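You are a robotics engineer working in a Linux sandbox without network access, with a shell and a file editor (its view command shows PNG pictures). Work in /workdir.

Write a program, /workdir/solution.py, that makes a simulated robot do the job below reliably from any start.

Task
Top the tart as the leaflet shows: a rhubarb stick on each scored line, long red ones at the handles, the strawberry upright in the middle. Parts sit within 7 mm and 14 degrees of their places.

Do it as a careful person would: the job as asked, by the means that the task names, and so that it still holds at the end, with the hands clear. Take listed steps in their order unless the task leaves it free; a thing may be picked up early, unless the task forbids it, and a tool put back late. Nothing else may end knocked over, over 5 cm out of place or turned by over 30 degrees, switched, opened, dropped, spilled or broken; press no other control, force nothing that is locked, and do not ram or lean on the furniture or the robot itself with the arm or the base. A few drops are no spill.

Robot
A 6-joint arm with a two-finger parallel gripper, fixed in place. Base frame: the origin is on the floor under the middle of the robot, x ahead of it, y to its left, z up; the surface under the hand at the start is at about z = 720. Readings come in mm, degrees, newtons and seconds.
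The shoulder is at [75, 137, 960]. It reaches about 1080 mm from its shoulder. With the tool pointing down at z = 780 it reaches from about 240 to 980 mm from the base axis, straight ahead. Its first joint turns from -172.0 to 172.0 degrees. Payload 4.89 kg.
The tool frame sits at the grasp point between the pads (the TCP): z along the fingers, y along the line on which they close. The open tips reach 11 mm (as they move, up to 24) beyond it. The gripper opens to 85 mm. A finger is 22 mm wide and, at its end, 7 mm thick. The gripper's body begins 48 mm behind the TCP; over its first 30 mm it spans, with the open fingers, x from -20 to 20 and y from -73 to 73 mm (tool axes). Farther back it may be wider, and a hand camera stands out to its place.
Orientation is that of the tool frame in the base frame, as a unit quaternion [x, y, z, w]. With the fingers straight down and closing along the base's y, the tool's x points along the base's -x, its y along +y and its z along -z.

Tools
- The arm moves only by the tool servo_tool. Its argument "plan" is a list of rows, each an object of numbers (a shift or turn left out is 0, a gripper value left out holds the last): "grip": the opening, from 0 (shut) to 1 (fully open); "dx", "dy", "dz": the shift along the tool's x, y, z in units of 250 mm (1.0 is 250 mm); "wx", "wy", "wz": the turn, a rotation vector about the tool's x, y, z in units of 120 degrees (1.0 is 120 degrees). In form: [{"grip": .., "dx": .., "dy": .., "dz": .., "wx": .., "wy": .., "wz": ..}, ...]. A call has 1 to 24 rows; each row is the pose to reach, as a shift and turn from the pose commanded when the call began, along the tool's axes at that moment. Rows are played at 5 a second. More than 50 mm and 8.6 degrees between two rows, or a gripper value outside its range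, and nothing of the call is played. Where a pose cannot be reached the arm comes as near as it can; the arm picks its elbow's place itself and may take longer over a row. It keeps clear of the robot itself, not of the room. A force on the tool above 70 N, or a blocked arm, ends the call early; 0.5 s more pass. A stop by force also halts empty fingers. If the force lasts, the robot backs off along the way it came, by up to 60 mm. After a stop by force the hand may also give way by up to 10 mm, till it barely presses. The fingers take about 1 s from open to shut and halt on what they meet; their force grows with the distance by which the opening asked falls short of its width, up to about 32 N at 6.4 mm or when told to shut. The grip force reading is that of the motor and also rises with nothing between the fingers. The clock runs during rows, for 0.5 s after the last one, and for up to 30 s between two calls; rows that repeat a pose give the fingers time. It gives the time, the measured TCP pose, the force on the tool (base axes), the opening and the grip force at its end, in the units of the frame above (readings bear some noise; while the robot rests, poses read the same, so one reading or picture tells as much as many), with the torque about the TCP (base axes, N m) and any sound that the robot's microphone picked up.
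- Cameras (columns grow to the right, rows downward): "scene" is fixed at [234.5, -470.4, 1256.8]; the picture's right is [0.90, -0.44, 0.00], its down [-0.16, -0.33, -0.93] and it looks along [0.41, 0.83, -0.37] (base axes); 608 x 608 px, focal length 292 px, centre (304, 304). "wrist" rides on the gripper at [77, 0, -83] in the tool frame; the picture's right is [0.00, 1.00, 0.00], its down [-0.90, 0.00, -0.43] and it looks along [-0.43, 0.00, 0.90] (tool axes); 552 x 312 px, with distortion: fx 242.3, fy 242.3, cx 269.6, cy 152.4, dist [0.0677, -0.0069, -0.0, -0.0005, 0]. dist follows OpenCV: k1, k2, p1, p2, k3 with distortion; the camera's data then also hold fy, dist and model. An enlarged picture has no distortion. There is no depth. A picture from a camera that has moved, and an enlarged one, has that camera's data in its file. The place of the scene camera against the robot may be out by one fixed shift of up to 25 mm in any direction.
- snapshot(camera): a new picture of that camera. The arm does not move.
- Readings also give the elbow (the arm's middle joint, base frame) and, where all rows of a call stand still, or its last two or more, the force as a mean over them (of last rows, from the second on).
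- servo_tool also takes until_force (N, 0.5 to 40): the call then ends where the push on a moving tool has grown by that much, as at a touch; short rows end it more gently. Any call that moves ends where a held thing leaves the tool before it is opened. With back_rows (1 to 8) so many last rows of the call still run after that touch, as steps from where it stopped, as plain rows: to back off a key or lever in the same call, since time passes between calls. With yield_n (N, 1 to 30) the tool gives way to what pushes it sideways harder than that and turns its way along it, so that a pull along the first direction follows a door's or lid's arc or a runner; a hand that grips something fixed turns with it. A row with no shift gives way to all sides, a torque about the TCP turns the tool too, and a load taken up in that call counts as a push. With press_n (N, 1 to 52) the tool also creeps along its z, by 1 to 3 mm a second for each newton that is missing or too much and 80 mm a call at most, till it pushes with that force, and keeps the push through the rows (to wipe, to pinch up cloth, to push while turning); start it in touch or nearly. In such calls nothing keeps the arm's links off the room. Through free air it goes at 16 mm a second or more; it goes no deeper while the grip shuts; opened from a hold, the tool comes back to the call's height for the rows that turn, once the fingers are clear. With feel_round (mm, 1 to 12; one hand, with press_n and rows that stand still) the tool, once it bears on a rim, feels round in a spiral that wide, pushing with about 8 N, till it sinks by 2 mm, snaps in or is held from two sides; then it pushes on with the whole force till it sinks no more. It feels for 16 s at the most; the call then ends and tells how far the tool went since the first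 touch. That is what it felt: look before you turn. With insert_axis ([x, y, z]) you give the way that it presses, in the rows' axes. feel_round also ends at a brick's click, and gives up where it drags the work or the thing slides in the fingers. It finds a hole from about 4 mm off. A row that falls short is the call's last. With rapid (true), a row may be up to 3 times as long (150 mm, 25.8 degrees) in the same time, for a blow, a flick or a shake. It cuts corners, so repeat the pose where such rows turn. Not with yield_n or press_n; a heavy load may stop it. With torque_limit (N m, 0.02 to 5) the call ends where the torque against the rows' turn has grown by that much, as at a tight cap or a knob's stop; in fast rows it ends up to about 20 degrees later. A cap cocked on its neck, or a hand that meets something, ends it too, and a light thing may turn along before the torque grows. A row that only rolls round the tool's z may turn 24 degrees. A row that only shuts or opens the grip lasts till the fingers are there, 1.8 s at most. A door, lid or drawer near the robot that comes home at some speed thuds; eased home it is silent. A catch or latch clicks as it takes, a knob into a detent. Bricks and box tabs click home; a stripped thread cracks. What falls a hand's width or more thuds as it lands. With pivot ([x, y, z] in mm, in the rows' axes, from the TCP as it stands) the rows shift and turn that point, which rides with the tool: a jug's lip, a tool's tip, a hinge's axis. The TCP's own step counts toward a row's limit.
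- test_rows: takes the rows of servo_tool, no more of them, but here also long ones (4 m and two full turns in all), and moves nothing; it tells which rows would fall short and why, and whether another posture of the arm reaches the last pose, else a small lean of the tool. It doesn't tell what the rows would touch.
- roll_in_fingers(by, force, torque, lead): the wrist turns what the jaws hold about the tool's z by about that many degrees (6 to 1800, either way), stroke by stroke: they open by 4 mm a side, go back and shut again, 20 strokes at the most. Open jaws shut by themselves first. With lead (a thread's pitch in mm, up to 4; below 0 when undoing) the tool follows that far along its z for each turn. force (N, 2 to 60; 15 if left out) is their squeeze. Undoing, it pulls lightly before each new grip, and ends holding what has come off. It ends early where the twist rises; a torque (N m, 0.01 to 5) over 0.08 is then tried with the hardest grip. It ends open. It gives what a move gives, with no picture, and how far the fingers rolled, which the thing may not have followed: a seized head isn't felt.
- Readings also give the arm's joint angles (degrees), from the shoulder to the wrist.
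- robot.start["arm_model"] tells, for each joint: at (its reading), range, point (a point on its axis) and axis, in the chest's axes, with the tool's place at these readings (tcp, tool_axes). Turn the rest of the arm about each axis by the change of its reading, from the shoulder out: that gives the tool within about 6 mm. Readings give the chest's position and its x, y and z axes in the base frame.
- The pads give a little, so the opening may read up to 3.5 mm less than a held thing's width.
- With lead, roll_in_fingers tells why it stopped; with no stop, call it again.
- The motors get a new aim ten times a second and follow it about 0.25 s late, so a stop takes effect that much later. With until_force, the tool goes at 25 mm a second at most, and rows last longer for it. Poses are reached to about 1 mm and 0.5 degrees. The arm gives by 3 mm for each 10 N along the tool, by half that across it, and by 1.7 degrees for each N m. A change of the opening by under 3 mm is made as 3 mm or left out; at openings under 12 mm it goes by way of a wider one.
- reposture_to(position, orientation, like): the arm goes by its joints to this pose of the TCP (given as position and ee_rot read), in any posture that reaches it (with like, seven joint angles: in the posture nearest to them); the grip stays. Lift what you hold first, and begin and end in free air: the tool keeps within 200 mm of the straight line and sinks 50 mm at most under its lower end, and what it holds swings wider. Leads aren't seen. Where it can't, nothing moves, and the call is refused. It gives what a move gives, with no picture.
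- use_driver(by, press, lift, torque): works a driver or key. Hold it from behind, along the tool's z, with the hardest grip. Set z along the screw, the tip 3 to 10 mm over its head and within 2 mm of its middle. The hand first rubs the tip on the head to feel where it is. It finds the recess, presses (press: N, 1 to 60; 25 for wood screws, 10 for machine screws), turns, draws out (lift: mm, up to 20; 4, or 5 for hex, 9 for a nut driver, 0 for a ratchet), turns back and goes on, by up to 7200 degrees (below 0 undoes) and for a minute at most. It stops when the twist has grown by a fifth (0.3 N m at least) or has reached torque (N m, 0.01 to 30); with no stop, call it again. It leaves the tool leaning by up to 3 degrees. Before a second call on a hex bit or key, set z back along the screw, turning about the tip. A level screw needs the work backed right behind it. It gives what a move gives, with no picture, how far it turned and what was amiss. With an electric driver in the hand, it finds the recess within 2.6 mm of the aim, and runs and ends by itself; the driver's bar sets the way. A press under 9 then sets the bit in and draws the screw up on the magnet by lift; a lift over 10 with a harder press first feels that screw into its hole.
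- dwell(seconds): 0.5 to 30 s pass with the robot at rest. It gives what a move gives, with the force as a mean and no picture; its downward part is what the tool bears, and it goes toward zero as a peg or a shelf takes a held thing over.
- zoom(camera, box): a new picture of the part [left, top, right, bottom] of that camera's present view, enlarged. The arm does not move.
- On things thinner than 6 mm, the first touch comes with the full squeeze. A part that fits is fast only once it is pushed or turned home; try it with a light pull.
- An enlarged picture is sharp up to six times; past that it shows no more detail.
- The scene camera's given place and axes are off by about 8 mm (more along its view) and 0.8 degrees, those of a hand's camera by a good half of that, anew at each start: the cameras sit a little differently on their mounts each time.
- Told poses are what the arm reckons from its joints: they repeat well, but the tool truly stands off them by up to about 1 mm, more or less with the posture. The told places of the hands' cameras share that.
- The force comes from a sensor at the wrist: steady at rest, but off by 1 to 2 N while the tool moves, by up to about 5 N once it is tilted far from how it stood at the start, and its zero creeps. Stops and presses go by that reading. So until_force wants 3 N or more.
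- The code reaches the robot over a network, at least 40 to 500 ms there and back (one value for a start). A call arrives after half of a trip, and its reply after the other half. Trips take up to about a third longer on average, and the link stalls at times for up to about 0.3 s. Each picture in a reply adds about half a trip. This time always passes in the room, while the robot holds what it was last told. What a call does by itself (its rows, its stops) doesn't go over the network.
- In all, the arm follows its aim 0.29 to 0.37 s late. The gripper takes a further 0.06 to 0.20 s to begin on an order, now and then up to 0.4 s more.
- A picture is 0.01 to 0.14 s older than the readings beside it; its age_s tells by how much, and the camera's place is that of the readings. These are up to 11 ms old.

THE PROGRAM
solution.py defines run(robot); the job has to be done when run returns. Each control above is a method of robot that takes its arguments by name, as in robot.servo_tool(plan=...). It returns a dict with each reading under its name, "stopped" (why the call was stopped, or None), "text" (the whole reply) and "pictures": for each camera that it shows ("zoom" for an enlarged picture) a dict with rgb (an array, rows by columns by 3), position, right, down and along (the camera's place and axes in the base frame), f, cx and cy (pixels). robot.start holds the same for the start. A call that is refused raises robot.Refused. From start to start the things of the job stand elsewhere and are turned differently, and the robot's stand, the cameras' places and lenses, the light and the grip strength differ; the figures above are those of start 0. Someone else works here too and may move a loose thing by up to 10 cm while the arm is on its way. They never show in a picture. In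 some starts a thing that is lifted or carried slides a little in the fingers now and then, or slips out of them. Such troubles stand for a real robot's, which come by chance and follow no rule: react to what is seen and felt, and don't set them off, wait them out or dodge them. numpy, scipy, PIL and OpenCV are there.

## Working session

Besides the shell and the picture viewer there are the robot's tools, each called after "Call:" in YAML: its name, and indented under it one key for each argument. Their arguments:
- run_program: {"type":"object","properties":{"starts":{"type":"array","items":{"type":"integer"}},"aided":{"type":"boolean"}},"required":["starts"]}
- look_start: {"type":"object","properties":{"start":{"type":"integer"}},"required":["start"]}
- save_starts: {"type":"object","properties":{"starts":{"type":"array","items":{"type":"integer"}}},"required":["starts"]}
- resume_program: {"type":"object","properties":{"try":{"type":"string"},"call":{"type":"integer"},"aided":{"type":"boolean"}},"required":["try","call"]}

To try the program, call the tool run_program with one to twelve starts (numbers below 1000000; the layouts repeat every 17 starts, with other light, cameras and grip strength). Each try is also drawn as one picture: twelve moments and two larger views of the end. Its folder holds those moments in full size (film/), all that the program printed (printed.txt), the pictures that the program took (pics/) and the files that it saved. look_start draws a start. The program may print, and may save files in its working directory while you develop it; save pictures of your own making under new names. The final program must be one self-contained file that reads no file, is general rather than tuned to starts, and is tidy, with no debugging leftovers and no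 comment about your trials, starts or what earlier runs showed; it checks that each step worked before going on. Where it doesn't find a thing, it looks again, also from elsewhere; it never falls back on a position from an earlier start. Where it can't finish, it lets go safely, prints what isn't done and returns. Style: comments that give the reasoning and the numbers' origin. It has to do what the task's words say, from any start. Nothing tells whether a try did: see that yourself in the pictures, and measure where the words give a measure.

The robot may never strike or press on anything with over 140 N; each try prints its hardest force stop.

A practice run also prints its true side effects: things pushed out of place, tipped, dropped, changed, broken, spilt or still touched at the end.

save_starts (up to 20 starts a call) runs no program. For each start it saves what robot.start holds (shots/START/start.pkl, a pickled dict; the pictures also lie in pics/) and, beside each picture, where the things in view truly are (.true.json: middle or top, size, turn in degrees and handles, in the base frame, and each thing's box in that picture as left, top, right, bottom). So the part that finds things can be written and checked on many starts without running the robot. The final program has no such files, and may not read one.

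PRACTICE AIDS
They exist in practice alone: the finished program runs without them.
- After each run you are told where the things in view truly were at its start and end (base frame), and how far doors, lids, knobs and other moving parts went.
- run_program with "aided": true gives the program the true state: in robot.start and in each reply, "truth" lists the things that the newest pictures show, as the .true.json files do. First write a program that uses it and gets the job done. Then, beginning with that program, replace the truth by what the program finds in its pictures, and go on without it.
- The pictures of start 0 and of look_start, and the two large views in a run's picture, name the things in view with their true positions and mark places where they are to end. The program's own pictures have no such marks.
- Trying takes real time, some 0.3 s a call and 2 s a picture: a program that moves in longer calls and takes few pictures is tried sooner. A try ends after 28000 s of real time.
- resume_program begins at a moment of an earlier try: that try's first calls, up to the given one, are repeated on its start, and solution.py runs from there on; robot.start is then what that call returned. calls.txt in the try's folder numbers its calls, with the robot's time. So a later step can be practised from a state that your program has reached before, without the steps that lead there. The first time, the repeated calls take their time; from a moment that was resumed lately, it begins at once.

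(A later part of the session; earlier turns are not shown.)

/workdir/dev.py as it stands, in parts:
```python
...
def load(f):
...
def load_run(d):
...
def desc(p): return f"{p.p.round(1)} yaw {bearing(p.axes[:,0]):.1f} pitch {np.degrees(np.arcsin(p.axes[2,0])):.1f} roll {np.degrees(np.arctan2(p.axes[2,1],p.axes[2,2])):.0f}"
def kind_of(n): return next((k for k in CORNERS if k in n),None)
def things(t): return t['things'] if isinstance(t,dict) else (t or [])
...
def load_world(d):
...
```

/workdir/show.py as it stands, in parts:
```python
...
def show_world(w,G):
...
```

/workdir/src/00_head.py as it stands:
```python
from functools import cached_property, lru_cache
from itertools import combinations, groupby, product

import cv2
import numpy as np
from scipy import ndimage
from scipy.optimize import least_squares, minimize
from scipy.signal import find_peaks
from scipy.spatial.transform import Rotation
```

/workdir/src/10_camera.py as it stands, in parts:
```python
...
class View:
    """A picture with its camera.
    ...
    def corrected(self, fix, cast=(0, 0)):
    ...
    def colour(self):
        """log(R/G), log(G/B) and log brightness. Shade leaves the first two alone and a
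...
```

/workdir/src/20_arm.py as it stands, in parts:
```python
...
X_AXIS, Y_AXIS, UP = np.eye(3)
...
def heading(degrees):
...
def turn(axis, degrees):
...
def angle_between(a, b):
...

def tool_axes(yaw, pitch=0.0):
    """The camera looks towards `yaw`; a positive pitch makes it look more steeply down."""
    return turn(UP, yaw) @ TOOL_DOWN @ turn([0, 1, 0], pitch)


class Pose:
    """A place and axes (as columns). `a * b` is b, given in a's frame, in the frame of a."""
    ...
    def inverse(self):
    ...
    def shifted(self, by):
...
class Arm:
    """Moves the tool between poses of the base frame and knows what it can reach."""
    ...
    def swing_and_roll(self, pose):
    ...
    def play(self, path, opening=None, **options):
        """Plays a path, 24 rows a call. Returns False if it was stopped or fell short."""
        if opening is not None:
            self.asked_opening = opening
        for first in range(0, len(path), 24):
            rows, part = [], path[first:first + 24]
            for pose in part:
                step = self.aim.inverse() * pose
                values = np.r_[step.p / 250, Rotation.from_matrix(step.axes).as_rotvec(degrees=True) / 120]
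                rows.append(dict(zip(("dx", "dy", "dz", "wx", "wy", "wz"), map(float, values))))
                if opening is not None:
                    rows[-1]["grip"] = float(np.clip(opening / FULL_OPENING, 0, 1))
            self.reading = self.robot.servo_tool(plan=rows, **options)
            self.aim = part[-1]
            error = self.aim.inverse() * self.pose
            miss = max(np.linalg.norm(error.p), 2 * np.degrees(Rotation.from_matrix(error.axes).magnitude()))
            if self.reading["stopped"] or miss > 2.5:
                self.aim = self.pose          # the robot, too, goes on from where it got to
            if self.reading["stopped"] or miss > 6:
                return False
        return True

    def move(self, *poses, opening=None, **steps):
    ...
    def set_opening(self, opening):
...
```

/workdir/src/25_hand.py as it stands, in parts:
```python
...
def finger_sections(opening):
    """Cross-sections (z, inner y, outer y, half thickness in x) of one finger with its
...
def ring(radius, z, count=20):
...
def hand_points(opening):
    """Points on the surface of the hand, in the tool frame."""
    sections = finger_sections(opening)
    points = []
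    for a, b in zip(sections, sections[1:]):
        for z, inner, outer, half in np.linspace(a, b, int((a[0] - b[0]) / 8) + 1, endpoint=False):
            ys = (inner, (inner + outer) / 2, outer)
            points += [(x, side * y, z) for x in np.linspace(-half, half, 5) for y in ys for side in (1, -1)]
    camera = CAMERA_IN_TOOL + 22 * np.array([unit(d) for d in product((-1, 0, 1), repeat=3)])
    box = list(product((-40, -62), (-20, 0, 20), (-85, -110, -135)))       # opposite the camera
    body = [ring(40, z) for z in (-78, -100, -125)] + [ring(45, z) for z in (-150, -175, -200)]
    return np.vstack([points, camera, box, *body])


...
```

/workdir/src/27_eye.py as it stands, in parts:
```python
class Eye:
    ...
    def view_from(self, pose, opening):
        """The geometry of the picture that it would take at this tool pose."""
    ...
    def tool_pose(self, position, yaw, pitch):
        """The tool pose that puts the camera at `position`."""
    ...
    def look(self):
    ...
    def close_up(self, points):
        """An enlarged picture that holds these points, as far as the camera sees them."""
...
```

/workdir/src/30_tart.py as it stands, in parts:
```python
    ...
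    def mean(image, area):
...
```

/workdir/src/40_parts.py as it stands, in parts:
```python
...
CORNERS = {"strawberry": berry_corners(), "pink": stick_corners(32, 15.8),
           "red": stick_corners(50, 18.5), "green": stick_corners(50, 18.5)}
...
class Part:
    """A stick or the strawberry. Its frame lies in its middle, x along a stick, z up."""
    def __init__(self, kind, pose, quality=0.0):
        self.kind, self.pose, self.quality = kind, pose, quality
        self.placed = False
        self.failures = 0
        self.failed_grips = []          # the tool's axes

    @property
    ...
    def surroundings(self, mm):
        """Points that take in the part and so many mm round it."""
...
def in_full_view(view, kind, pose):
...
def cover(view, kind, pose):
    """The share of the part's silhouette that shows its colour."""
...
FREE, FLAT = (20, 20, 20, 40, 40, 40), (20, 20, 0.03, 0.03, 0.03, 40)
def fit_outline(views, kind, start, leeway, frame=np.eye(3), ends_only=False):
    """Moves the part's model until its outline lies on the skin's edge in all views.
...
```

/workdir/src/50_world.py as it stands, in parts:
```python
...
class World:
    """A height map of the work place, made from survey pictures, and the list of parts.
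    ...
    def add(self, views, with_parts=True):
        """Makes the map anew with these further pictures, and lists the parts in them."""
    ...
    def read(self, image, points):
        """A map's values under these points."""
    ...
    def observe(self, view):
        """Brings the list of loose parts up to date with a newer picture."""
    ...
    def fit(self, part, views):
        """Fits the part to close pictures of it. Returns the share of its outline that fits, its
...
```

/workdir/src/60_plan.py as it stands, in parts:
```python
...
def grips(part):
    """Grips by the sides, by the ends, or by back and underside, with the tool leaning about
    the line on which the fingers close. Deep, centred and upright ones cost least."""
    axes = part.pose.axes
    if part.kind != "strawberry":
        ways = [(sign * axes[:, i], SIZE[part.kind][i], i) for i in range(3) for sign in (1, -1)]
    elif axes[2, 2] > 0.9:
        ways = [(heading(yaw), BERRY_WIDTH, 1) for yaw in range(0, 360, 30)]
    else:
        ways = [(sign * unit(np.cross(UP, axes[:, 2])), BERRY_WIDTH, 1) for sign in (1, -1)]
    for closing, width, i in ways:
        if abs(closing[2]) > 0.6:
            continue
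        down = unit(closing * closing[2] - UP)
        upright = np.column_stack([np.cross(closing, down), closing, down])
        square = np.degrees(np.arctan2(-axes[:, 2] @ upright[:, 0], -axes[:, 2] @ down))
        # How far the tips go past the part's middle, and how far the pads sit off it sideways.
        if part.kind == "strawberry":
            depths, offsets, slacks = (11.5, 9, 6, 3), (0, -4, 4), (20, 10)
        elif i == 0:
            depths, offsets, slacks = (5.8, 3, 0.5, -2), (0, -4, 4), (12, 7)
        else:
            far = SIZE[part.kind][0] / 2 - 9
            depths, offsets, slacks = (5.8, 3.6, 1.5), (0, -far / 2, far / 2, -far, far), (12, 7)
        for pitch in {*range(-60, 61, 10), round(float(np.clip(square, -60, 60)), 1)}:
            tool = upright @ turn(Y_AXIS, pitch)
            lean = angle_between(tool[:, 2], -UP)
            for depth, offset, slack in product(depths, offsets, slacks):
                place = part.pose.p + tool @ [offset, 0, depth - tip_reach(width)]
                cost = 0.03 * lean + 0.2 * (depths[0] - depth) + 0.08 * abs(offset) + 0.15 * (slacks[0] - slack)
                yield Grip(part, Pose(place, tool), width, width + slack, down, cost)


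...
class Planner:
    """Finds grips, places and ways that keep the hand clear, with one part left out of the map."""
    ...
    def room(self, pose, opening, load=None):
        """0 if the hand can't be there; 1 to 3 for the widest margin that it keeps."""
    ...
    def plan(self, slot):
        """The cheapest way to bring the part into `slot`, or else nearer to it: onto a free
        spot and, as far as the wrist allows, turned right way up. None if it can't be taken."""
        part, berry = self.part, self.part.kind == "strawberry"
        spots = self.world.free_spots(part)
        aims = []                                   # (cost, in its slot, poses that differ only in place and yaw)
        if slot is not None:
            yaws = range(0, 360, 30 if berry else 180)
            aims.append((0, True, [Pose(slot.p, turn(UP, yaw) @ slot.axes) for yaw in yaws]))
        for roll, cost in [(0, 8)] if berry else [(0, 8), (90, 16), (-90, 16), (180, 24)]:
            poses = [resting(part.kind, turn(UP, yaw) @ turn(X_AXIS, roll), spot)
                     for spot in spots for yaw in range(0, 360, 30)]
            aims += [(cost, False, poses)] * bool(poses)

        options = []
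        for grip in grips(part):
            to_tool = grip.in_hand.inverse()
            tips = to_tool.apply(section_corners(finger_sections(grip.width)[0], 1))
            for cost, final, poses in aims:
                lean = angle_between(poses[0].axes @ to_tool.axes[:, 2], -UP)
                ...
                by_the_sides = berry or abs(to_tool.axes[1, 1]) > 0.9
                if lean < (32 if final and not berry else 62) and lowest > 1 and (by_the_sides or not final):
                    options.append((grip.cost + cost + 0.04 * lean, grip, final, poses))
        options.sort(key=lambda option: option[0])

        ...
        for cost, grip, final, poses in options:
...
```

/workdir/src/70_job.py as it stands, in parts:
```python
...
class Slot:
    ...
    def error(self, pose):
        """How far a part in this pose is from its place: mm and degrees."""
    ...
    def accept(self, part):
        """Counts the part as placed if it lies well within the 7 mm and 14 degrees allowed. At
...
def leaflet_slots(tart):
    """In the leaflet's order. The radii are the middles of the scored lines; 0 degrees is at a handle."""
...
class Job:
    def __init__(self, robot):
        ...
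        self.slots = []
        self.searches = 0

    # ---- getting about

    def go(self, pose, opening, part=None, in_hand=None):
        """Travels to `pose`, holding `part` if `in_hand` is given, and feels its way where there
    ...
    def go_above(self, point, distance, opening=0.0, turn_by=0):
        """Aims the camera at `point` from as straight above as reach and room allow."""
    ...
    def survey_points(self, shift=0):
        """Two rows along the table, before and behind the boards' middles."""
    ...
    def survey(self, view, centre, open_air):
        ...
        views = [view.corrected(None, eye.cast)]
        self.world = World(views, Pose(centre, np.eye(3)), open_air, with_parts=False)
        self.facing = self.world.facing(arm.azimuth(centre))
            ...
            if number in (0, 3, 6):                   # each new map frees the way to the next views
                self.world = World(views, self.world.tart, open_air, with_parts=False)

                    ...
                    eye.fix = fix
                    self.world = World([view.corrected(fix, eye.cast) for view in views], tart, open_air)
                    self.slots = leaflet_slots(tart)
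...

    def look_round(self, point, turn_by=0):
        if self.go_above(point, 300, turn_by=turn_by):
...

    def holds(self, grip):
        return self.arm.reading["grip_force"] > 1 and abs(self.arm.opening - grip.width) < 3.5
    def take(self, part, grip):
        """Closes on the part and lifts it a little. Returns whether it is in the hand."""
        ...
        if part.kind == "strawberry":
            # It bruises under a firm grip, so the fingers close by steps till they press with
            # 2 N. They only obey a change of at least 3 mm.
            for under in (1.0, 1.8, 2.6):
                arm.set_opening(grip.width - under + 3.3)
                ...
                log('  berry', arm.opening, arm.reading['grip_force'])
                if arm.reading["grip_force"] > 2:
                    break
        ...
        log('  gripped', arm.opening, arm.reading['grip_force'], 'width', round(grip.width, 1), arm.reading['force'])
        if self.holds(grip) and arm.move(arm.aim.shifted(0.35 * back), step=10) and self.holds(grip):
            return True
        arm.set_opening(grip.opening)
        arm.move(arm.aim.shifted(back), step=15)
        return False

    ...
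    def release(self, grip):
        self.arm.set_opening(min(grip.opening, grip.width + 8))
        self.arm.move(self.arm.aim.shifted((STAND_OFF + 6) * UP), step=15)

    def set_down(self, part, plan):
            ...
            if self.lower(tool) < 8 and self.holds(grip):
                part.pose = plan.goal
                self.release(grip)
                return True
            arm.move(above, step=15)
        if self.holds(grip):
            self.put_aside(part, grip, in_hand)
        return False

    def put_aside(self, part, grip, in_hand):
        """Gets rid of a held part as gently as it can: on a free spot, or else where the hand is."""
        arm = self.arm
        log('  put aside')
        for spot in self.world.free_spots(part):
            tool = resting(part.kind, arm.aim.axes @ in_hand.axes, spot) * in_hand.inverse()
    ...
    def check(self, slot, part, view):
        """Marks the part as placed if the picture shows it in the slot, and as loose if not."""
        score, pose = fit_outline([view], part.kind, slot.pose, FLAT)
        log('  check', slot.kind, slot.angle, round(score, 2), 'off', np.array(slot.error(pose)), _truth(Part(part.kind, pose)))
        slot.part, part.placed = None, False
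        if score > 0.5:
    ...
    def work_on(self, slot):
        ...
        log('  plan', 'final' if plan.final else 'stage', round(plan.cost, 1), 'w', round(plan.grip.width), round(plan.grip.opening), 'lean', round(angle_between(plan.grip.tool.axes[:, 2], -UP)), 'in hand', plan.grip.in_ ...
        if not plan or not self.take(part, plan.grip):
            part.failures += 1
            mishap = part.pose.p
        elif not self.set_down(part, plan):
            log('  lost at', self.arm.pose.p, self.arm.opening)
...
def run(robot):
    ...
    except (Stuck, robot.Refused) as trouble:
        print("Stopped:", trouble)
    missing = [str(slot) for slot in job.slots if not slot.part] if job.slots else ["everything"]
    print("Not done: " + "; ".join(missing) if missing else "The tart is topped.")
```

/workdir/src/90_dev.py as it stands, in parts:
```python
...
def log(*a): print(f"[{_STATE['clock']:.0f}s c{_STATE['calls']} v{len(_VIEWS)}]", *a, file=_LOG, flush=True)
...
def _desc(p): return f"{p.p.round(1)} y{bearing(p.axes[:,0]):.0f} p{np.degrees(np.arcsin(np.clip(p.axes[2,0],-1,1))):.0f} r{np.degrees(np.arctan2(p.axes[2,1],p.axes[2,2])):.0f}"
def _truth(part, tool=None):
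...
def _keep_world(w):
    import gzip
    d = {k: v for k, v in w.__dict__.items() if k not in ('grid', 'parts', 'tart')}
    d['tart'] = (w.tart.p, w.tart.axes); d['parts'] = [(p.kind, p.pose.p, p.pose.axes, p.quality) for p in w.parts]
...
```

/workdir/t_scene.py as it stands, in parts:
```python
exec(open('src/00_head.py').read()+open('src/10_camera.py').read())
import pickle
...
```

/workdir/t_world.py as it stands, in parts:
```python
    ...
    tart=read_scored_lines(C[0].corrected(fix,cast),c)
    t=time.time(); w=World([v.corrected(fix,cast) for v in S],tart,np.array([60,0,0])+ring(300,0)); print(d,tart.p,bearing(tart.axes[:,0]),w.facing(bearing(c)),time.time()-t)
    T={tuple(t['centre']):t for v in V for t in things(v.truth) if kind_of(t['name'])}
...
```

```bash
cd /workdir && python3 - <<'P'
import re
def sub(f,a,b):
    s=open(f).read(); assert s.count(a)==1,(f,a,s.count(a)); open(f,'w').write(s.replace(a,b))
# hand
sub('src/25_hand.py','''    """Points on the surface of the hand, in the tool frame."""
    sections = finger_sections(opening)
''','''    """Points on the surface of the hand, in the tool frame. The fingers' shape is known best
    at their tips, so a margin that grows with the distance from there is added."""
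    sections = finger_sections(opening)
    sections = sections + np.outer(sections[0, 0] - sections[:, 0], (0, 0, 0.08, 0.04))
''')
# plan
sub('src/60_plan.py','depths, offsets, slacks = (11.5, 9, 6, 3), (0, -4, 4), (20, 10)','depths, offsets, slacks = (8, 6, 4), (0, -4, 4), (20, 10)')
sub('src/60_plan.py','''                cost = 0.03 * lean + 0.2 * (depths[0] - depth) + 0.08 * abs(offset) + 0.15 * (slacks[0] - slack)
''','''                cost = (0.03 * lean + 0.2 * (depths[0] - depth) + 0.08 * abs(offset) + 0.15 * (slacks[0] - slack)
                        + 2.5 * failures)
''')
sub('src/60_plan.py','''            lean = angle_between(tool[:, 2], -UP)
            for depth''','''            lean = angle_between(tool[:, 2], -UP)
            failures = sum(angle_of(tool @ failed.T) < 15 for failed in part.failed_grips)
            for depth''')
sub('src/60_plan.py','the line on which the fingers close. Deep, centred and upright ones cost least."""','the line on which the fingers close. Deep, centred, upright and untried ones cost least."""')
sub('src/60_plan.py','[(0, 8), (90, 16), (-90, 16), (180, 24)]','[(0, 8), (87, 16), (-102, 16), (-177, 24)]')
sub('src/60_plan.py','''                if lean < (32 if final and not berry else 62) and lowest > 1 and (by_the_sides or not final):
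''','''                # The strawberry yields to the pads only above its lowest 5 mm.
                high_enough = lowest > (5.5 if berry else 1)
                if lean < (32 if final and not berry else 62) and high_enough and (by_the_sides or not final):
''')
sub('src/20_arm.py','''def tool_axes(yaw''','''def angle_of(rotation):
    return np.degrees(np.arccos(np.clip((np.trace(rotation) - 1) / 2, -1, 1)))


def tool_axes(yaw''')
sub('src/20_arm.py','2 * np.degrees(Rotation.from_matrix(error.axes).magnitude()))','2 * angle_of(error.axes))')
sub('src/40_parts.py','''        self.placed = False
        self.failures = 0
''','''        self.placed = False
        self.certainty = 0.0            # the log odds that it is rolled as its pose says
        self.failures = 0
''')
# job
j='src/70_job.py'
sub(j,'''        self.searches = 0

''','''        self.vain_searches = dict.fromkeys(CORNERS, 0)
        self.held = None                # the part in the hand and its grip

''')
sub(j,'self.world = World(views, Pose(centre, np.eye(3)), open_air, with_parts=False)','self.world = World(Pose(centre, np.eye(3)), open_air).add(views, with_parts=False)')
sub(j,'self.world = World(views, self.world.tart, open_air, with_parts=False)','self.world = World(self.world.tart, open_air).add(views, with_parts=False)')
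sub(j,'self.world = World([view.corrected(fix, eye.cast) for view in views], tart, open_air)','self.world = World(tart, open_air).add([view.corrected(fix, eye.cast) for view in views])')
s=open(j).read()
a=s.index('    def look_round('); b=s.index('    def holds(')
s=s[:a]+'''    def look_round(self, point):
        if self.go_above(point, 300):
            self.world.observe(self.eye.look())

    def search(self, kind):
        """Looks over the table again, each time from other places, till a part of that kind turns up.
        The pictures also mend the map, whose gaps may be why it was missed."""
        ways = ((0, 0), (70, 45), (-70, -45))
        if self.vain_searches[kind] < len(ways):
            log('search', kind)
            shift, turn_by = ways[self.vain_searches[kind]]
            self.vain_searches[kind] += 1
            for point in self.survey_points(shift):
                if self.go_above(point, 320, turn_by=turn_by):
                    view = self.eye.look()
                    self.world.add([view], with_parts=False).observe(view)
                if any(part.kind == kind and not part.placed and not part.failures for part in self.world.parts):
                    return

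    # ---- taking a part

    def side_view(self, part, yaw, opening, earlier=()):
        """A close picture of the part from about 30 degrees to one side of a camera that looks
        towards `yaw`, and from another side than the `earlier` ones; or None."""
        planner, choices, routes = Planner(self.arm, self.world, part), [], 0
        for turn_by, pitch, side, height in product((0, -45, 45, -90, 90, 180), (0, -20, 20), (1, -1), (170, 220)):
            sight = side * 0.55 * heading(yaw + turn_by + 90) + np.tan(np.radians(pitch - 11)) * heading(yaw + turn_by)
            camera = part.pose.p + height * (UP + sight)
            rays = np.linspace(part.corners + 3 * UP, camera, 50)
            hidden = (self.world.read(planner.maps[0], rays) > rays[..., 2] + 1).any(0).mean()
            alike = sum(max(0, 25 - angle_between(UP + sight, view.position - part.pose.p)) for view in earlier)
            cost = (0.01 * abs(turn_by) + 0.03 * abs(pitch) + 0.01 * height + 8 * hidden + 0.2 * alike
                    + 0.002 * np.linalg.norm(camera - self.world.tart.p))
            choices.append((cost, self.eye.tool_pose(camera, yaw + turn_by, pitch)))
        for _, pose in sorted(choices, key=lambda choice: choice[0]):
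            if (routes < 4 and planner.room(pose, opening) == 3
                    and in_full_view(self.eye.view_from(pose, opening), part.kind, part.pose)):
                routes += 1
                if self.go(pose, opening):
                    return self.eye.close_up(part.surroundings(32))
        return None

    def measure(self, part, views):
        """Fits the part to its close pictures. Returns False if they don't all show it in one place."""
        score, pose, certainty = self.world.fit(part, views)
        log('  fit', part.kind, len(views), round(score, 2), _desc(pose), _truth(Part(part.kind, pose)), 'cert', round(certainty, 1), 'cover', [round(float(cover(view, part.kind, pose)), 2) for view in views])
        # A true fit has over 0.55 of its outline on an edge, and over 0.75 of its area in its colour.
        found = score > 0.42 and all(cover(view, part.kind, pose) > 0.6 for view in views)
        if found:
            part.pose, part.certainty = pose, certainty
        return found

    def approach(self, part, slot):
        """Looks at the part from at least two sides and ends above it. Returns the plan, or None if
        the part isn't as it was thought to be, can't be taken, or proves to lie in `slot` already."""
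        def new_plan():
            return Planner(self.arm, self.world, part).plan(slot.pose if slot else None)

        kind, plan = part.kind, new_plan()
        yaw = self.arm.swing_and_roll(plan.grip.tool)[1] if plan else self.facing
        views = [self.side_view(part, yaw, plan.grip.opening if plan else 30)]
        if not views[0]:
            return None
        self.world.observe(views[0])
        if part not in self.world.parts or part.kind != kind:
            log('  gone or other kind')
            return None
        self.measure(part, views)
        for _ in range(7):
            plan, view = new_plan(), None
            # Odds of e^5 are 150 to 1. A part that seems impossible to take is looked at again, too.
            if len(views) < 4 and (not plan or len(views) > 1 and part.certainty < 5):
                view = self.side_view(part, yaw, plan.grip.opening if plan else 30, views)
            if not view:
                if not plan:
                    log('  no plan')
                    return None
                off = self.arm.aim.inverse() * plan.grip.above
                if len(views) > 1 and np.linalg.norm(off.p) < 14 and angle_of(off.axes) < 12:
                    return None if slot and slot.accept(part) else plan
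                if not self.go(plan.grip.above, plan.grip.opening):
                    log('  no way there')
                    part.failed_grips.append(plan.grip.tool.axes)
                    continue
                view = self.eye.close_up(part.surroundings(14))
            views.append(view)
            if not self.measure(part, views) or slot and part.certainty > 5 and slot.accept(part):
                return None
        return None

'''+s[b:]
open(j,'w').write(s)
sub(j,'''            # It bruises under a firm grip, so the fingers close by steps till they press with
            # 2 N. They only obey a change of at least 3 mm.
            for under in (1.0, 1.8, 2.6):''','''            # It bruises under a firm grip, so the fingers close by steps till they press with
            # some twenty times its weight. They only obey a change of at least 3 mm.
            for under in (0.2, 1.0, 1.8, 2.6):''')
sub(j,'if arm.reading["grip_force"] > 2:','if arm.reading["grip_force"] > 1.6:')
sub(j,'''        if self.holds(grip) and arm.move(arm.aim.shifted(0.35 * back), step=10) and self.holds(grip):
            return True
        arm.set_opening(grip.opening)
''','''        if self.holds(grip) and arm.move(arm.aim.shifted(0.35 * back), step=10) and self.holds(grip):
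            self.held = (part, grip)
            return True
        arm.set_opening(grip.opening)
''')
sub(j,'''        self.arm.set_opening(min(grip.opening, grip.width + 8))
''','''        self.arm.set_opening(min(grip.opening, grip.width + 8))
        self.held = None
''')
sub(j,'''        if self.holds(grip):
            self.put_aside(part, grip, in_hand)
        return False

    def put_aside(self, part, grip, in_hand):
        """Gets rid of a held part as gently as it can: on a free spot, or else where the hand is."""
        arm = self.arm
        log('  put aside')
''','''        self.put_aside()
        return False

    def put_aside(self):
        """Gets rid of any part in the hand as gently as it can: on a free spot, or else where the hand is."""
        held, self.held = self.held, None
        if not held or not self.holds(held[1]):
            return
        arm, (part, grip), in_hand = self.arm, held, held[1].in_hand
        log('  put aside')
''')
sub(j,'''        score, pose = fit_outline([view], part.kind, slot.pose, FLAT)
        log('  check', slot.kind, slot.angle, round(score, 2), 'off', np.array(slot.error(pose)), _truth(Part(part.kind, pose)))
''','''        score, pose, certainty = self.world.fit(part, [view])
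        log('  check', slot.kind, slot.angle, round(score, 2), 'off', np.array(slot.error(pose)), _truth(Part(part.kind, pose)), 'cert', round(certainty, 1))
''')
sub(j,'''        if not plan or not self.take(part, plan.grip):
            part.failures += 1
''','''        if not plan or not self.take(part, plan.grip):
            part.failures += 1
            part.failed_grips += [plan.grip.tool.axes] if plan else []
''')
sub(j,'''                part.pose = plan.goal
                self.release(grip)
''','''                part.pose, part.failed_grips = plan.goal, []
                self.release(grip)
''')
sub(j,'''        print("Stopped:", trouble)
''','''        print("Stopped:", trouble)
        with suppress(robot.Refused):
            job.put_aside()
''')
sub('src/00_head.py','from functools','from contextlib import suppress\nfrom functools')
sub('src/90_dev.py',"not in ('grid', 'parts', 'tart')","not in ('grid', 'parts', 'tart', 'views')")
sub('t_world.py',"w=World([v.corrected(fix,cast) for v in S],tart,np.array([60,0,0])+ring(300,0))","w=World(tart,np.array([60,0,0])+ring(300,0)).add([v.corrected(fix,cast) for v in S])")
P
./build.sh src/90_dev.py; sed -n '/def check/,/def inspect/p' src/70_job.py
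```

```text
1760 solution.py
    def check(self, slot, part, view):
        """Marks the part as placed if the picture shows it in the slot, and as loose if not."""
        score, pose, certainty = self.world.fit(part, [view])
        log('  check', slot.kind, slot.angle, round(score, 2), 'off', np.array(slot.error(pose)), _truth(Part(part.kind, pose)), 'cert', round(certainty, 1))
        slot.part, part.placed = None, False
        if score > 0.5:
            part.pose = pose
            slot.accept(part)
        slot.misses += not part.placed
        return part.placed

    def inspect(self):
```

```bash
cd /workdir && grep -h gripped runs/011_*/log.txt | awk '{print $8, $5}' | sort -n | awk '{a[$1]=a[$1]" "$2} END{for(k in a) print k":"a[k]}'; cat > t6.py <<'P'
# rebuilds the world of a run with the present code and plans for each part
from dev import *
class R: pass
def arm_for(start):
    r=R(); r.start=pickle.load(open(f'shots/{start}/start.pkl','rb')); return Arm(r)
for d in sys.argv[1:]:
    V=load_run(d); old=load_world(d); fix,cast=V[-1].fix,V[-1].cast
    S=[v for v in V if v.opening<5 and v.fix is None]
    arm=arm_for(int(d.split('start')[1]))
    t=time.time(); w=World(old.tart,np.vstack([arm.shoulder+ring(300,0),arm.pose.p+ring(120,0)])).add([v.corrected(fix,cast) for v in S]); print(d,len(S),time.time()-t,{k:sum(p.kind==k for p in w.parts) for k in CORNERS})
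    T=[t for v in V[:len(S)+7] for t in things(v.truth) if kind_of(t['name'])]
    slots=leaflet_slots(w.tart)
    for p in w.parts:
        t=min(T,key=lambda t:np.linalg.norm(p.pose.p-t['centre']))
        if np.linalg.norm(p.pose.p-t['centre'])<10 and t.get('tilt',0)>150: p.pose=Pose(t['centre'],turn(UP,t['yaw'])@turn(X_AXIS,-177))
        s=[s for s in slots if s.kind==p.kind][0]; t0=time.time()
        pl=Planner(arm,w,p).plan(s.pose)
        if pl is None or pl.cost>3: print('  ',p.kind,p.pose.p,t.get('tilt'),pl and (round(pl.cost,1),pl.final,pl.grip.width,round(angle_between(pl.grip.tool.axes[:,2],-UP))),round(time.time()-t0,1))
P
python3 t6.py runs/011_start3 runs/011_start13 runs/011_start15 runs/011_start0 runs/011_start11 runs/011_start4
```

```text
32.0: 30.8 30.8 30.8 30.8 31.1 31.2 31.2 31.2 31.5
15.6: 15.0 15.0 15.0 15.0 15.0 15.0 15.0 15.0 15.0 15.0 15.2 15.2 15.2 15.2 15.2 15.2 15.2 15.2 15.2 15.2 15.2 15.2 15.2 15.2 15.2 15.2 15.2 15.2 15.2 15.6 15.6 15.6 15.7 15.7
18.5: 15.6 16.5 16.5 17.6 17.6 17.8 17.8 17.8 17.8 17.8 17.8 17.8 17.8 17.8 17.8 17.8 17.8 17.9 17.9 17.9 17.9 17.9 17.9 17.9 18.0 18.0 18.0 18.0 18.0 18.0 18.0 18.0 18.0 18.0 18.0 18.0 18.0 18.0 18.0 18.0 18.0 18.0 18.0 18.0 18.0 18.0 18.0 18.0 18.0 18.0 18.0 18.0 18.3 18.3 18.4 18.4 18.4 18.4 18.4 18.5 18.5 18.5 18.5 18.5 18.5 18.5 18.5 18.5 18.5 18.5 18.9
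15.7: 15.2 15.6 16.1 16.5 17.2 17.9
50.0: 48.4 48.4 48.6 48.8 48.8 48.8 48.8 48.8 48.8 48.8 48.8 48.8 48.8 48.8 48.8 48.8 48.8 48.8 48.8 48.8 48.8 48.8 48.8 48.8 48.8 48.8 48.8 48.8 48.8 48.8 48.8 48.8 48.8 48.8 48.8 48.8 48.8 48.8 48.8 48.8 48.8 48.8 48.8 48.8 48.8 48.8 48.8 48.8 48.8 48.8 48.8 49.2 49.2 49.2 49.2 49.2 49.2 49.2 49.3 49.3 49.3
27.0: 24.0 24.9 24.9 27.2 27.3 27.3 27.3 27.6
runs/011_start3 8 8.474111557006836 {'strawberry': 1, 'pink': 6, 'red': 6, 'green': 6}
   red [662.3  185.63 736.66] 0 (np.float64(9.7), False, np.float64(50.0), 10) 0.3
   green [729.39 252.62 736.66] 0 (np.float64(9.7), False, np.float64(50.0), 10) 0.3
   green [146. 692. 728.] 172 (np.float64(22.6), False, np.float64(50.0), 40) 0.3
   red [345.75 814.85 728.66] 0 (np.float64(4.3), True, np.float64(18.5925), 30) 0.3
   pink [796.77 319.84 736.66] 0 (np.float64(11.1), False, np.float64(32.0), 30) 0.3
   green [826.06 402.17 728.66] 28 (np.float64(4.4), True, np.float64(18.5925), 30) 0.3
runs/011_start13 8 6.843066453933716 {'strawberry': 1, 'pink': 6, 'red': 6, 'green': 6}
   green [123.69 776.42 736.64] 19 (np.float64(10.3), False, np.float64(50.0), 20) 0.3
   red [591.75 256.14 736.64] 0 (np.float64(9.7), False, np.float64(50.0), 10) 0.3
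   pink [312. 650. 728.] 177 (np.float64(25.6), False, np.float64(32.0), 0) 0.3
   green [147. 839. 727.] 164 None 0.3
   red [346.7  913.62 728.64] 10 None 0.3
   pink [681.62 530.05 728.64] 29 (np.float64(9.7), False, np.float64(32.0), 0) 0.3
   green [733.46 486.99 728.64] 17 (np.float64(5.5), True, np.float64(18.5925), 30) 0.3
runs/011_start15 8 7.257810354232788 {'strawberry': 1, 'pink': 6, 'red': 6, 'green': 6}
   red [ 857.51 -299.67  735.85] 0 (np.float64(10.1), False, np.float64(50.0), 20) 0.3
   green [ 790. -170.  727.] 156 (np.float64(21.3), False, np.float64(50.0), 60) 0.3
   green [ 255.39 -657.55  735.85] 0 (np.float64(9.9), False, np.float64(50.0), 10) 0.3
   red [ 102.77 -586.72  727.85] 10 (np.float64(10.9), False, np.float64(50.0), 0) 0.3
   green [ 186.57 -512.32  727.85] 19 (np.float64(4.4), True, np.float64(18.5925), 30) 0.3
runs/011_start0 7 7.416363954544067 {'strawberry': 1, 'pink': 6, 'red': 6, 'green': 6}
   green [737.05 172.33 736.15] 0 (np.float64(12.9), False, np.float64(50.0), 30) 0.3
   green [234.87 680.23 728.15] 14 (np.float64(13.3), False, np.float64(18.5925), 40) 0.3
   red [615.  46. 728.] 177 (np.float64(21.5), False, np.float64(50.0), 20) 0.3
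runs/011_start11 8 7.82493782043457 {'strawberry': 1, 'pink': 6, 'red': 6, 'green': 6}
   red [643.91 175.42 736.07] 0 (np.float64(10.3), False, np.float64(50.0), 10) 0.3
   red [267.65 752.88 736.07] 0 (np.float64(9.3), False, np.float64(50.0), 10) 0.3
   green [694.41 220.97 736.07] 0 (np.float64(10.3), False, np.float64(50.0), 10) 0.3
   green [754.84 388.71 728.07] 19 (np.float64(10.8), False, np.float64(50.0), 0) 0.3
   green [151.07 656.08 728.07] 16 (np.float64(11.5), False, np.float64(50.0), 10) 0.3
   pink [784.06 310.22 736.07] 0 (np.float64(3.0), True, np.float64(15.879), 30) 0.3
runs/011_start4 8 7.743051528930664 {'strawberry': 1, 'pink': 6, 'red': 6, 'green': 6}
   pink [842.25 411.93 736.33] 0 (np.float64(11.2), False, np.float64(32.0), 0) 0.3
   green [153.53 750.79 728.33] 0 (np.float64(12.5), False, np.float64(50.0), 30) 0.3
   red [394.07 710.46 728.33] 0 (np.float64(4.5), True, np.float64(18.5925), 30) 0.3
   pink [763.49 518.64 728.33] 25 (np.float64(9.6), False, np.float64(32.0), 0) 0.3
```

```bash
cd /workdir && grep -n -A14 -E "part (green \[ ?14[0-9]|red \[ ?34[0-9]\.[0-9] +91)" runs/011_start13/log.txt | cut -c1-190 | head -90; cat > t7.py <<'P'
from dev import *
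class R: pass
def arm_for(start):
    r=R(); r.start=pickle.load(open(f'shots/{start}/start.pkl','rb')); return Arm(r)
def rebuild(d):
    V=load_run(d); old=load_world(d); fix,cast=V[-1].fix,V[-1].cast
    S=[v for v in V if v.opening<5 and v.fix is None]
    arm=arm_for(int(d.split('start')[1]))
    return V,arm,World(old.tart,np.vstack([arm.shoulder+ring(300,0),arm.pose.p+ring(120,0)])).add([v.corrected(fix,cast) for v in S])
if __name__=='__main__':
    V,arm,w=rebuild(sys.argv[1]); cv2.imwrite('tmp/a.png',show_world(w,globals()))
P
python3 t7.py runs/011_start13
```

```text
212:[719s c304 v93] slot red 300 try 1 part red [346.6 913.8 728.5] 0.84
213-[724s c306 v94]     trials [(np.float64(0.63), '] y11 p0 r-0'), (np.float64(0.6), 'y11 p-0 r180'), (np.float64(0.55), ' y12 p-0 r90')]
214-[724s c306 v94]   fit red 1 0.58 [346.6 907.9 736.5] y11 p0 r-0 | TRUE d[ 0.4  2.1 -4.5] dyaw 5 tilt 10
215-[728s c308 v95]     trials [(np.float64(0.83), 'y16 p-9 r-10'), (np.float64(0.79), ' y16 p-8 r63'), (np.float64(0.74), '16 p-9 r-120')]
216-[728s c308 v95]   fit red 2 0.85 [348.5 909.4 734.7] y16 p-9 r-10 | TRUE d[-1.5  0.6 -2.7] dyaw 0 tilt 10
217-[728s c308 v95]   plan stage 11.0 w 50 62 lean 22 in hand [ 0.   0.  20.4] goal [264.  570.5 728.5] y0 p0 r0
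218-[737s c310 v95]   gripped 48.8 15.6 width 50.0 [0.5, -0.3, 0.6]
219-[742s c313 v96]   in hand 0.28 [-4.7  0.   0.2] [0. 0. 0.] | TRUE d[-1.4 -0.8  3.7] dyaw -0 tilt 6
220-[749s c315 v96]   touch [-0.3 -0.3  3.7]
221-[752s c317 v96] slot red 300 try 2 part red [264.  570.5 728.5] 0.86
222-[757s c319 v97]     trials [(np.float64(0.98), '5] y-0 p0 r0')]
223-[757s c319 v97]   fit red 1 0.93 [263.  570.4 728.5] y-0 p0 r0 | TRUE d[-1.   0.6 -0.5] dyaw 0 tilt 0
224-[760s c321 v98]     trials [(np.float64(0.84), '] y-0 p0 r-0'), (np.float64(0.56), ' y-1 p0 r180'), (np.float64(0.51), ' y-1 p-0 r90')]
225-[760s c321 v98]   fit red 2 0.79 [262.9 570.9 728.5] y-0 p0 r-0 | TRUE d[-0.9  0.1 -0.5] dyaw 0 tilt 0
226-[760s c321 v98]   plan final 0.2 w 18 30 lean 0 in hand [ 0.  -0.  18.4] goal [481.6 666.1 750.5] y75 p0 r0
--
311:[1063s c437 v130] slot green 270 try 1 part green [146.5 840.7 728.5] 0.87
312-[1074s c440 v131]     trials [(np.float64(0.67), ' y45 p0 r180'), (np.float64(0.61), '] y45 p0 r-0'), (np.float64(0.59), '] y45 p0 r90')]
313-[1074s c440 v131]   fit green 1 0.65 [149.  839.2 728.5] y45 p0 r180 | TRUE d[-2.  -0.2 -1.5] dyaw 0 tilt 164
314-[1086s c442 v131]   cramped 12
315-[1090s c444 v132]     trials [(np.float64(0.65), ' y45 p0 r180'), (np.float64(0.59), '] y45 p0 r90'), (np.float64(0.57), '] y45 p0 r-0')]
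316-[1090s c444 v132]   fit green 2 0.63 [148.9 839.3 728.5] y45 p0 r180 | TRUE d[-1.9 -0.3 -1.5] dyaw 0 tilt 164
317-[1090s c444 v132]   plan stage 21.6 w 50 62 lean 60 in hand [-4.  -0.  20.4] goal [438.  390.5 729.9] y30 p0 r90
318-[1097s c446 v132]   gripped 48.8 15.4 width 50.0 [1.2, 0.1, 0.7]
319-[1106s c450 v133]   in hand 0.5 [-5.6  0.2  0. ] [-0.  0.  0.] | TRUE d[-0.9 -0.8  1.3] dyaw -0 tilt 75
320-[1112s c452 v133]   touch [-0.1  0.3  4.5]
321-[1116s c454 v133] slot green 270 try 2 part green [438.  390.5 729.9] 0.88
322-[1118s c456 v134]     trials [(np.float64(0.68), '] y30 p-0 r0'), (np.float64(0.66), 'y30 p-0 r180'), (np.float64(0.55), ' y29 p0 r-90')]
323-[1118s c456 v134]   fit green 1 0.63 [437.4 390.  728.5] y30 p-0 r0 | TRUE d[0.6 0.  0.5] dyaw -0 tilt 102
324-[1123s c458 v135]     trials [(np.float64(0.57), '5] y30 p0 r0'), (np.float64(0.49), '] y29 p0 r90'), (np.float64(0.45), 'y30 p-0 r180')]
325-[1123s c458 v135]   fit green 2 0.52 [438.3 390.4 728.5] y30 p0 r0 | TRUE d[-0.3 -0.4  0.5] dyaw 0 tilt 102
```

View /workdir/tmp/a.png

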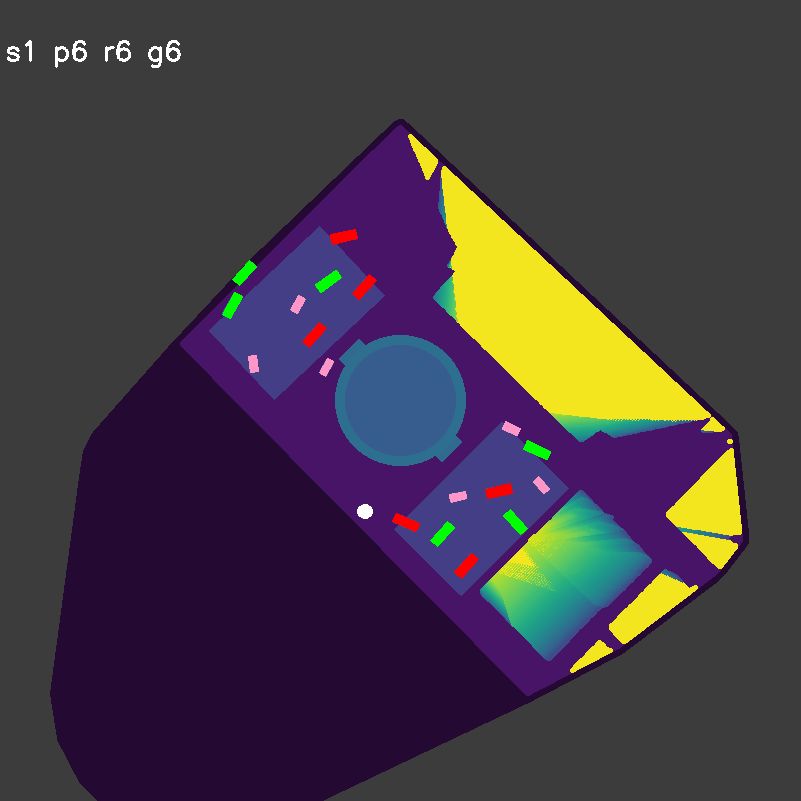

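```bash
cd /workdir && cat > t8.py <<'P'
from t7 import *
S=pickle.load(open('tmp/S.pkl','rb'))
for d in ('runs/011_start13','runs/011_start3','runs/011_start15'):
    V,arm,w=rebuild(d); slots=leaflet_slots(w.tart)
    for s in S:
        t=s['t']
        if s['run']==d and s['kind']=='green' and 150<t.get('tilt',0)<174:
            p=min(w.parts,key=lambda p:np.linalg.norm(p.pose.p-t['centre']))
            if np.linalg.norm(p.pose.p-t['centre'])>12: continue
            sc,p.pose,c=w.fit(p,[View(*v) for v in s['views']]); print(d,s['idx'],t['centre'],t['tilt'],round(sc,2),desc(p.pose),c)
            for only in (0,1):
                keep=w.parts
                if only: w.parts=[p]
                pl=Planner(arm,w,p).plan(slots[-1].pose); w.parts=keep
                print('   ',only,pl and (round(pl.cost,1),pl.final,pl.grip.width,round(angle_between(pl.grip.tool.axes[:,2],-UP)),pl.grip.in_hand.p,desc(pl.goal)))
P
python3 t8.py
```

```text
runs/011_start13 [130, 131] [147.0, 839.0, 727.0] 164 0.86 [149.4 839.  729.6] yaw -135.4 pitch -1.4 roll -162 4.5299421509426026
    0 None
    1 (np.float64(20.1), False, np.float64(50.0), 50, array([-4.  ,  0.  , 17.88]), '[264.  570.5 729.7] yaw -120.0 pitch 0.0 roll -102')
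runs/011_start3 [105, 106] [146.0, 692.0, 728.0] 172 0.83 [145.6 692.4 727.8] yaw 37.3 pitch 0.9 roll 174 7.005667097057753
    0 (np.float64(22.1), False, np.float64(50.0), 40, array([ 0.  ,  0.  , 22.88]), '[374.5 662.  737.8] yaw 120.0 pitch 0.0 roll 87')
    1 (np.float64(22.0), False, np.float64(50.0), 40, array([ 0.  ,  0.  , 22.88]), '[336.5 480.  729.8] yaw 90.0 pitch 0.0 roll 87')
runs/011_start15 [102, 103] [790.0, -170.0, 727.0] 156 0.85 [ 790.3 -169.8  728.9] yaw 135.2 pitch -0.0 roll -156 9.35753603288034
    0 (np.float64(19.7), False, np.float64(50.0), 30, array([ 0.  , -0.  , 17.88]), '[ 470.6 -267.2  728.9] yaw 150.0 pitch 0.0 roll -102')
    1 (np.float64(19.7), False, np.float64(50.0), 30, array([ 0.  , -0.  , 17.88]), '[ 320.6 -437.2  728.9] yaw 150.0 pitch 0.0 roll -102')
```

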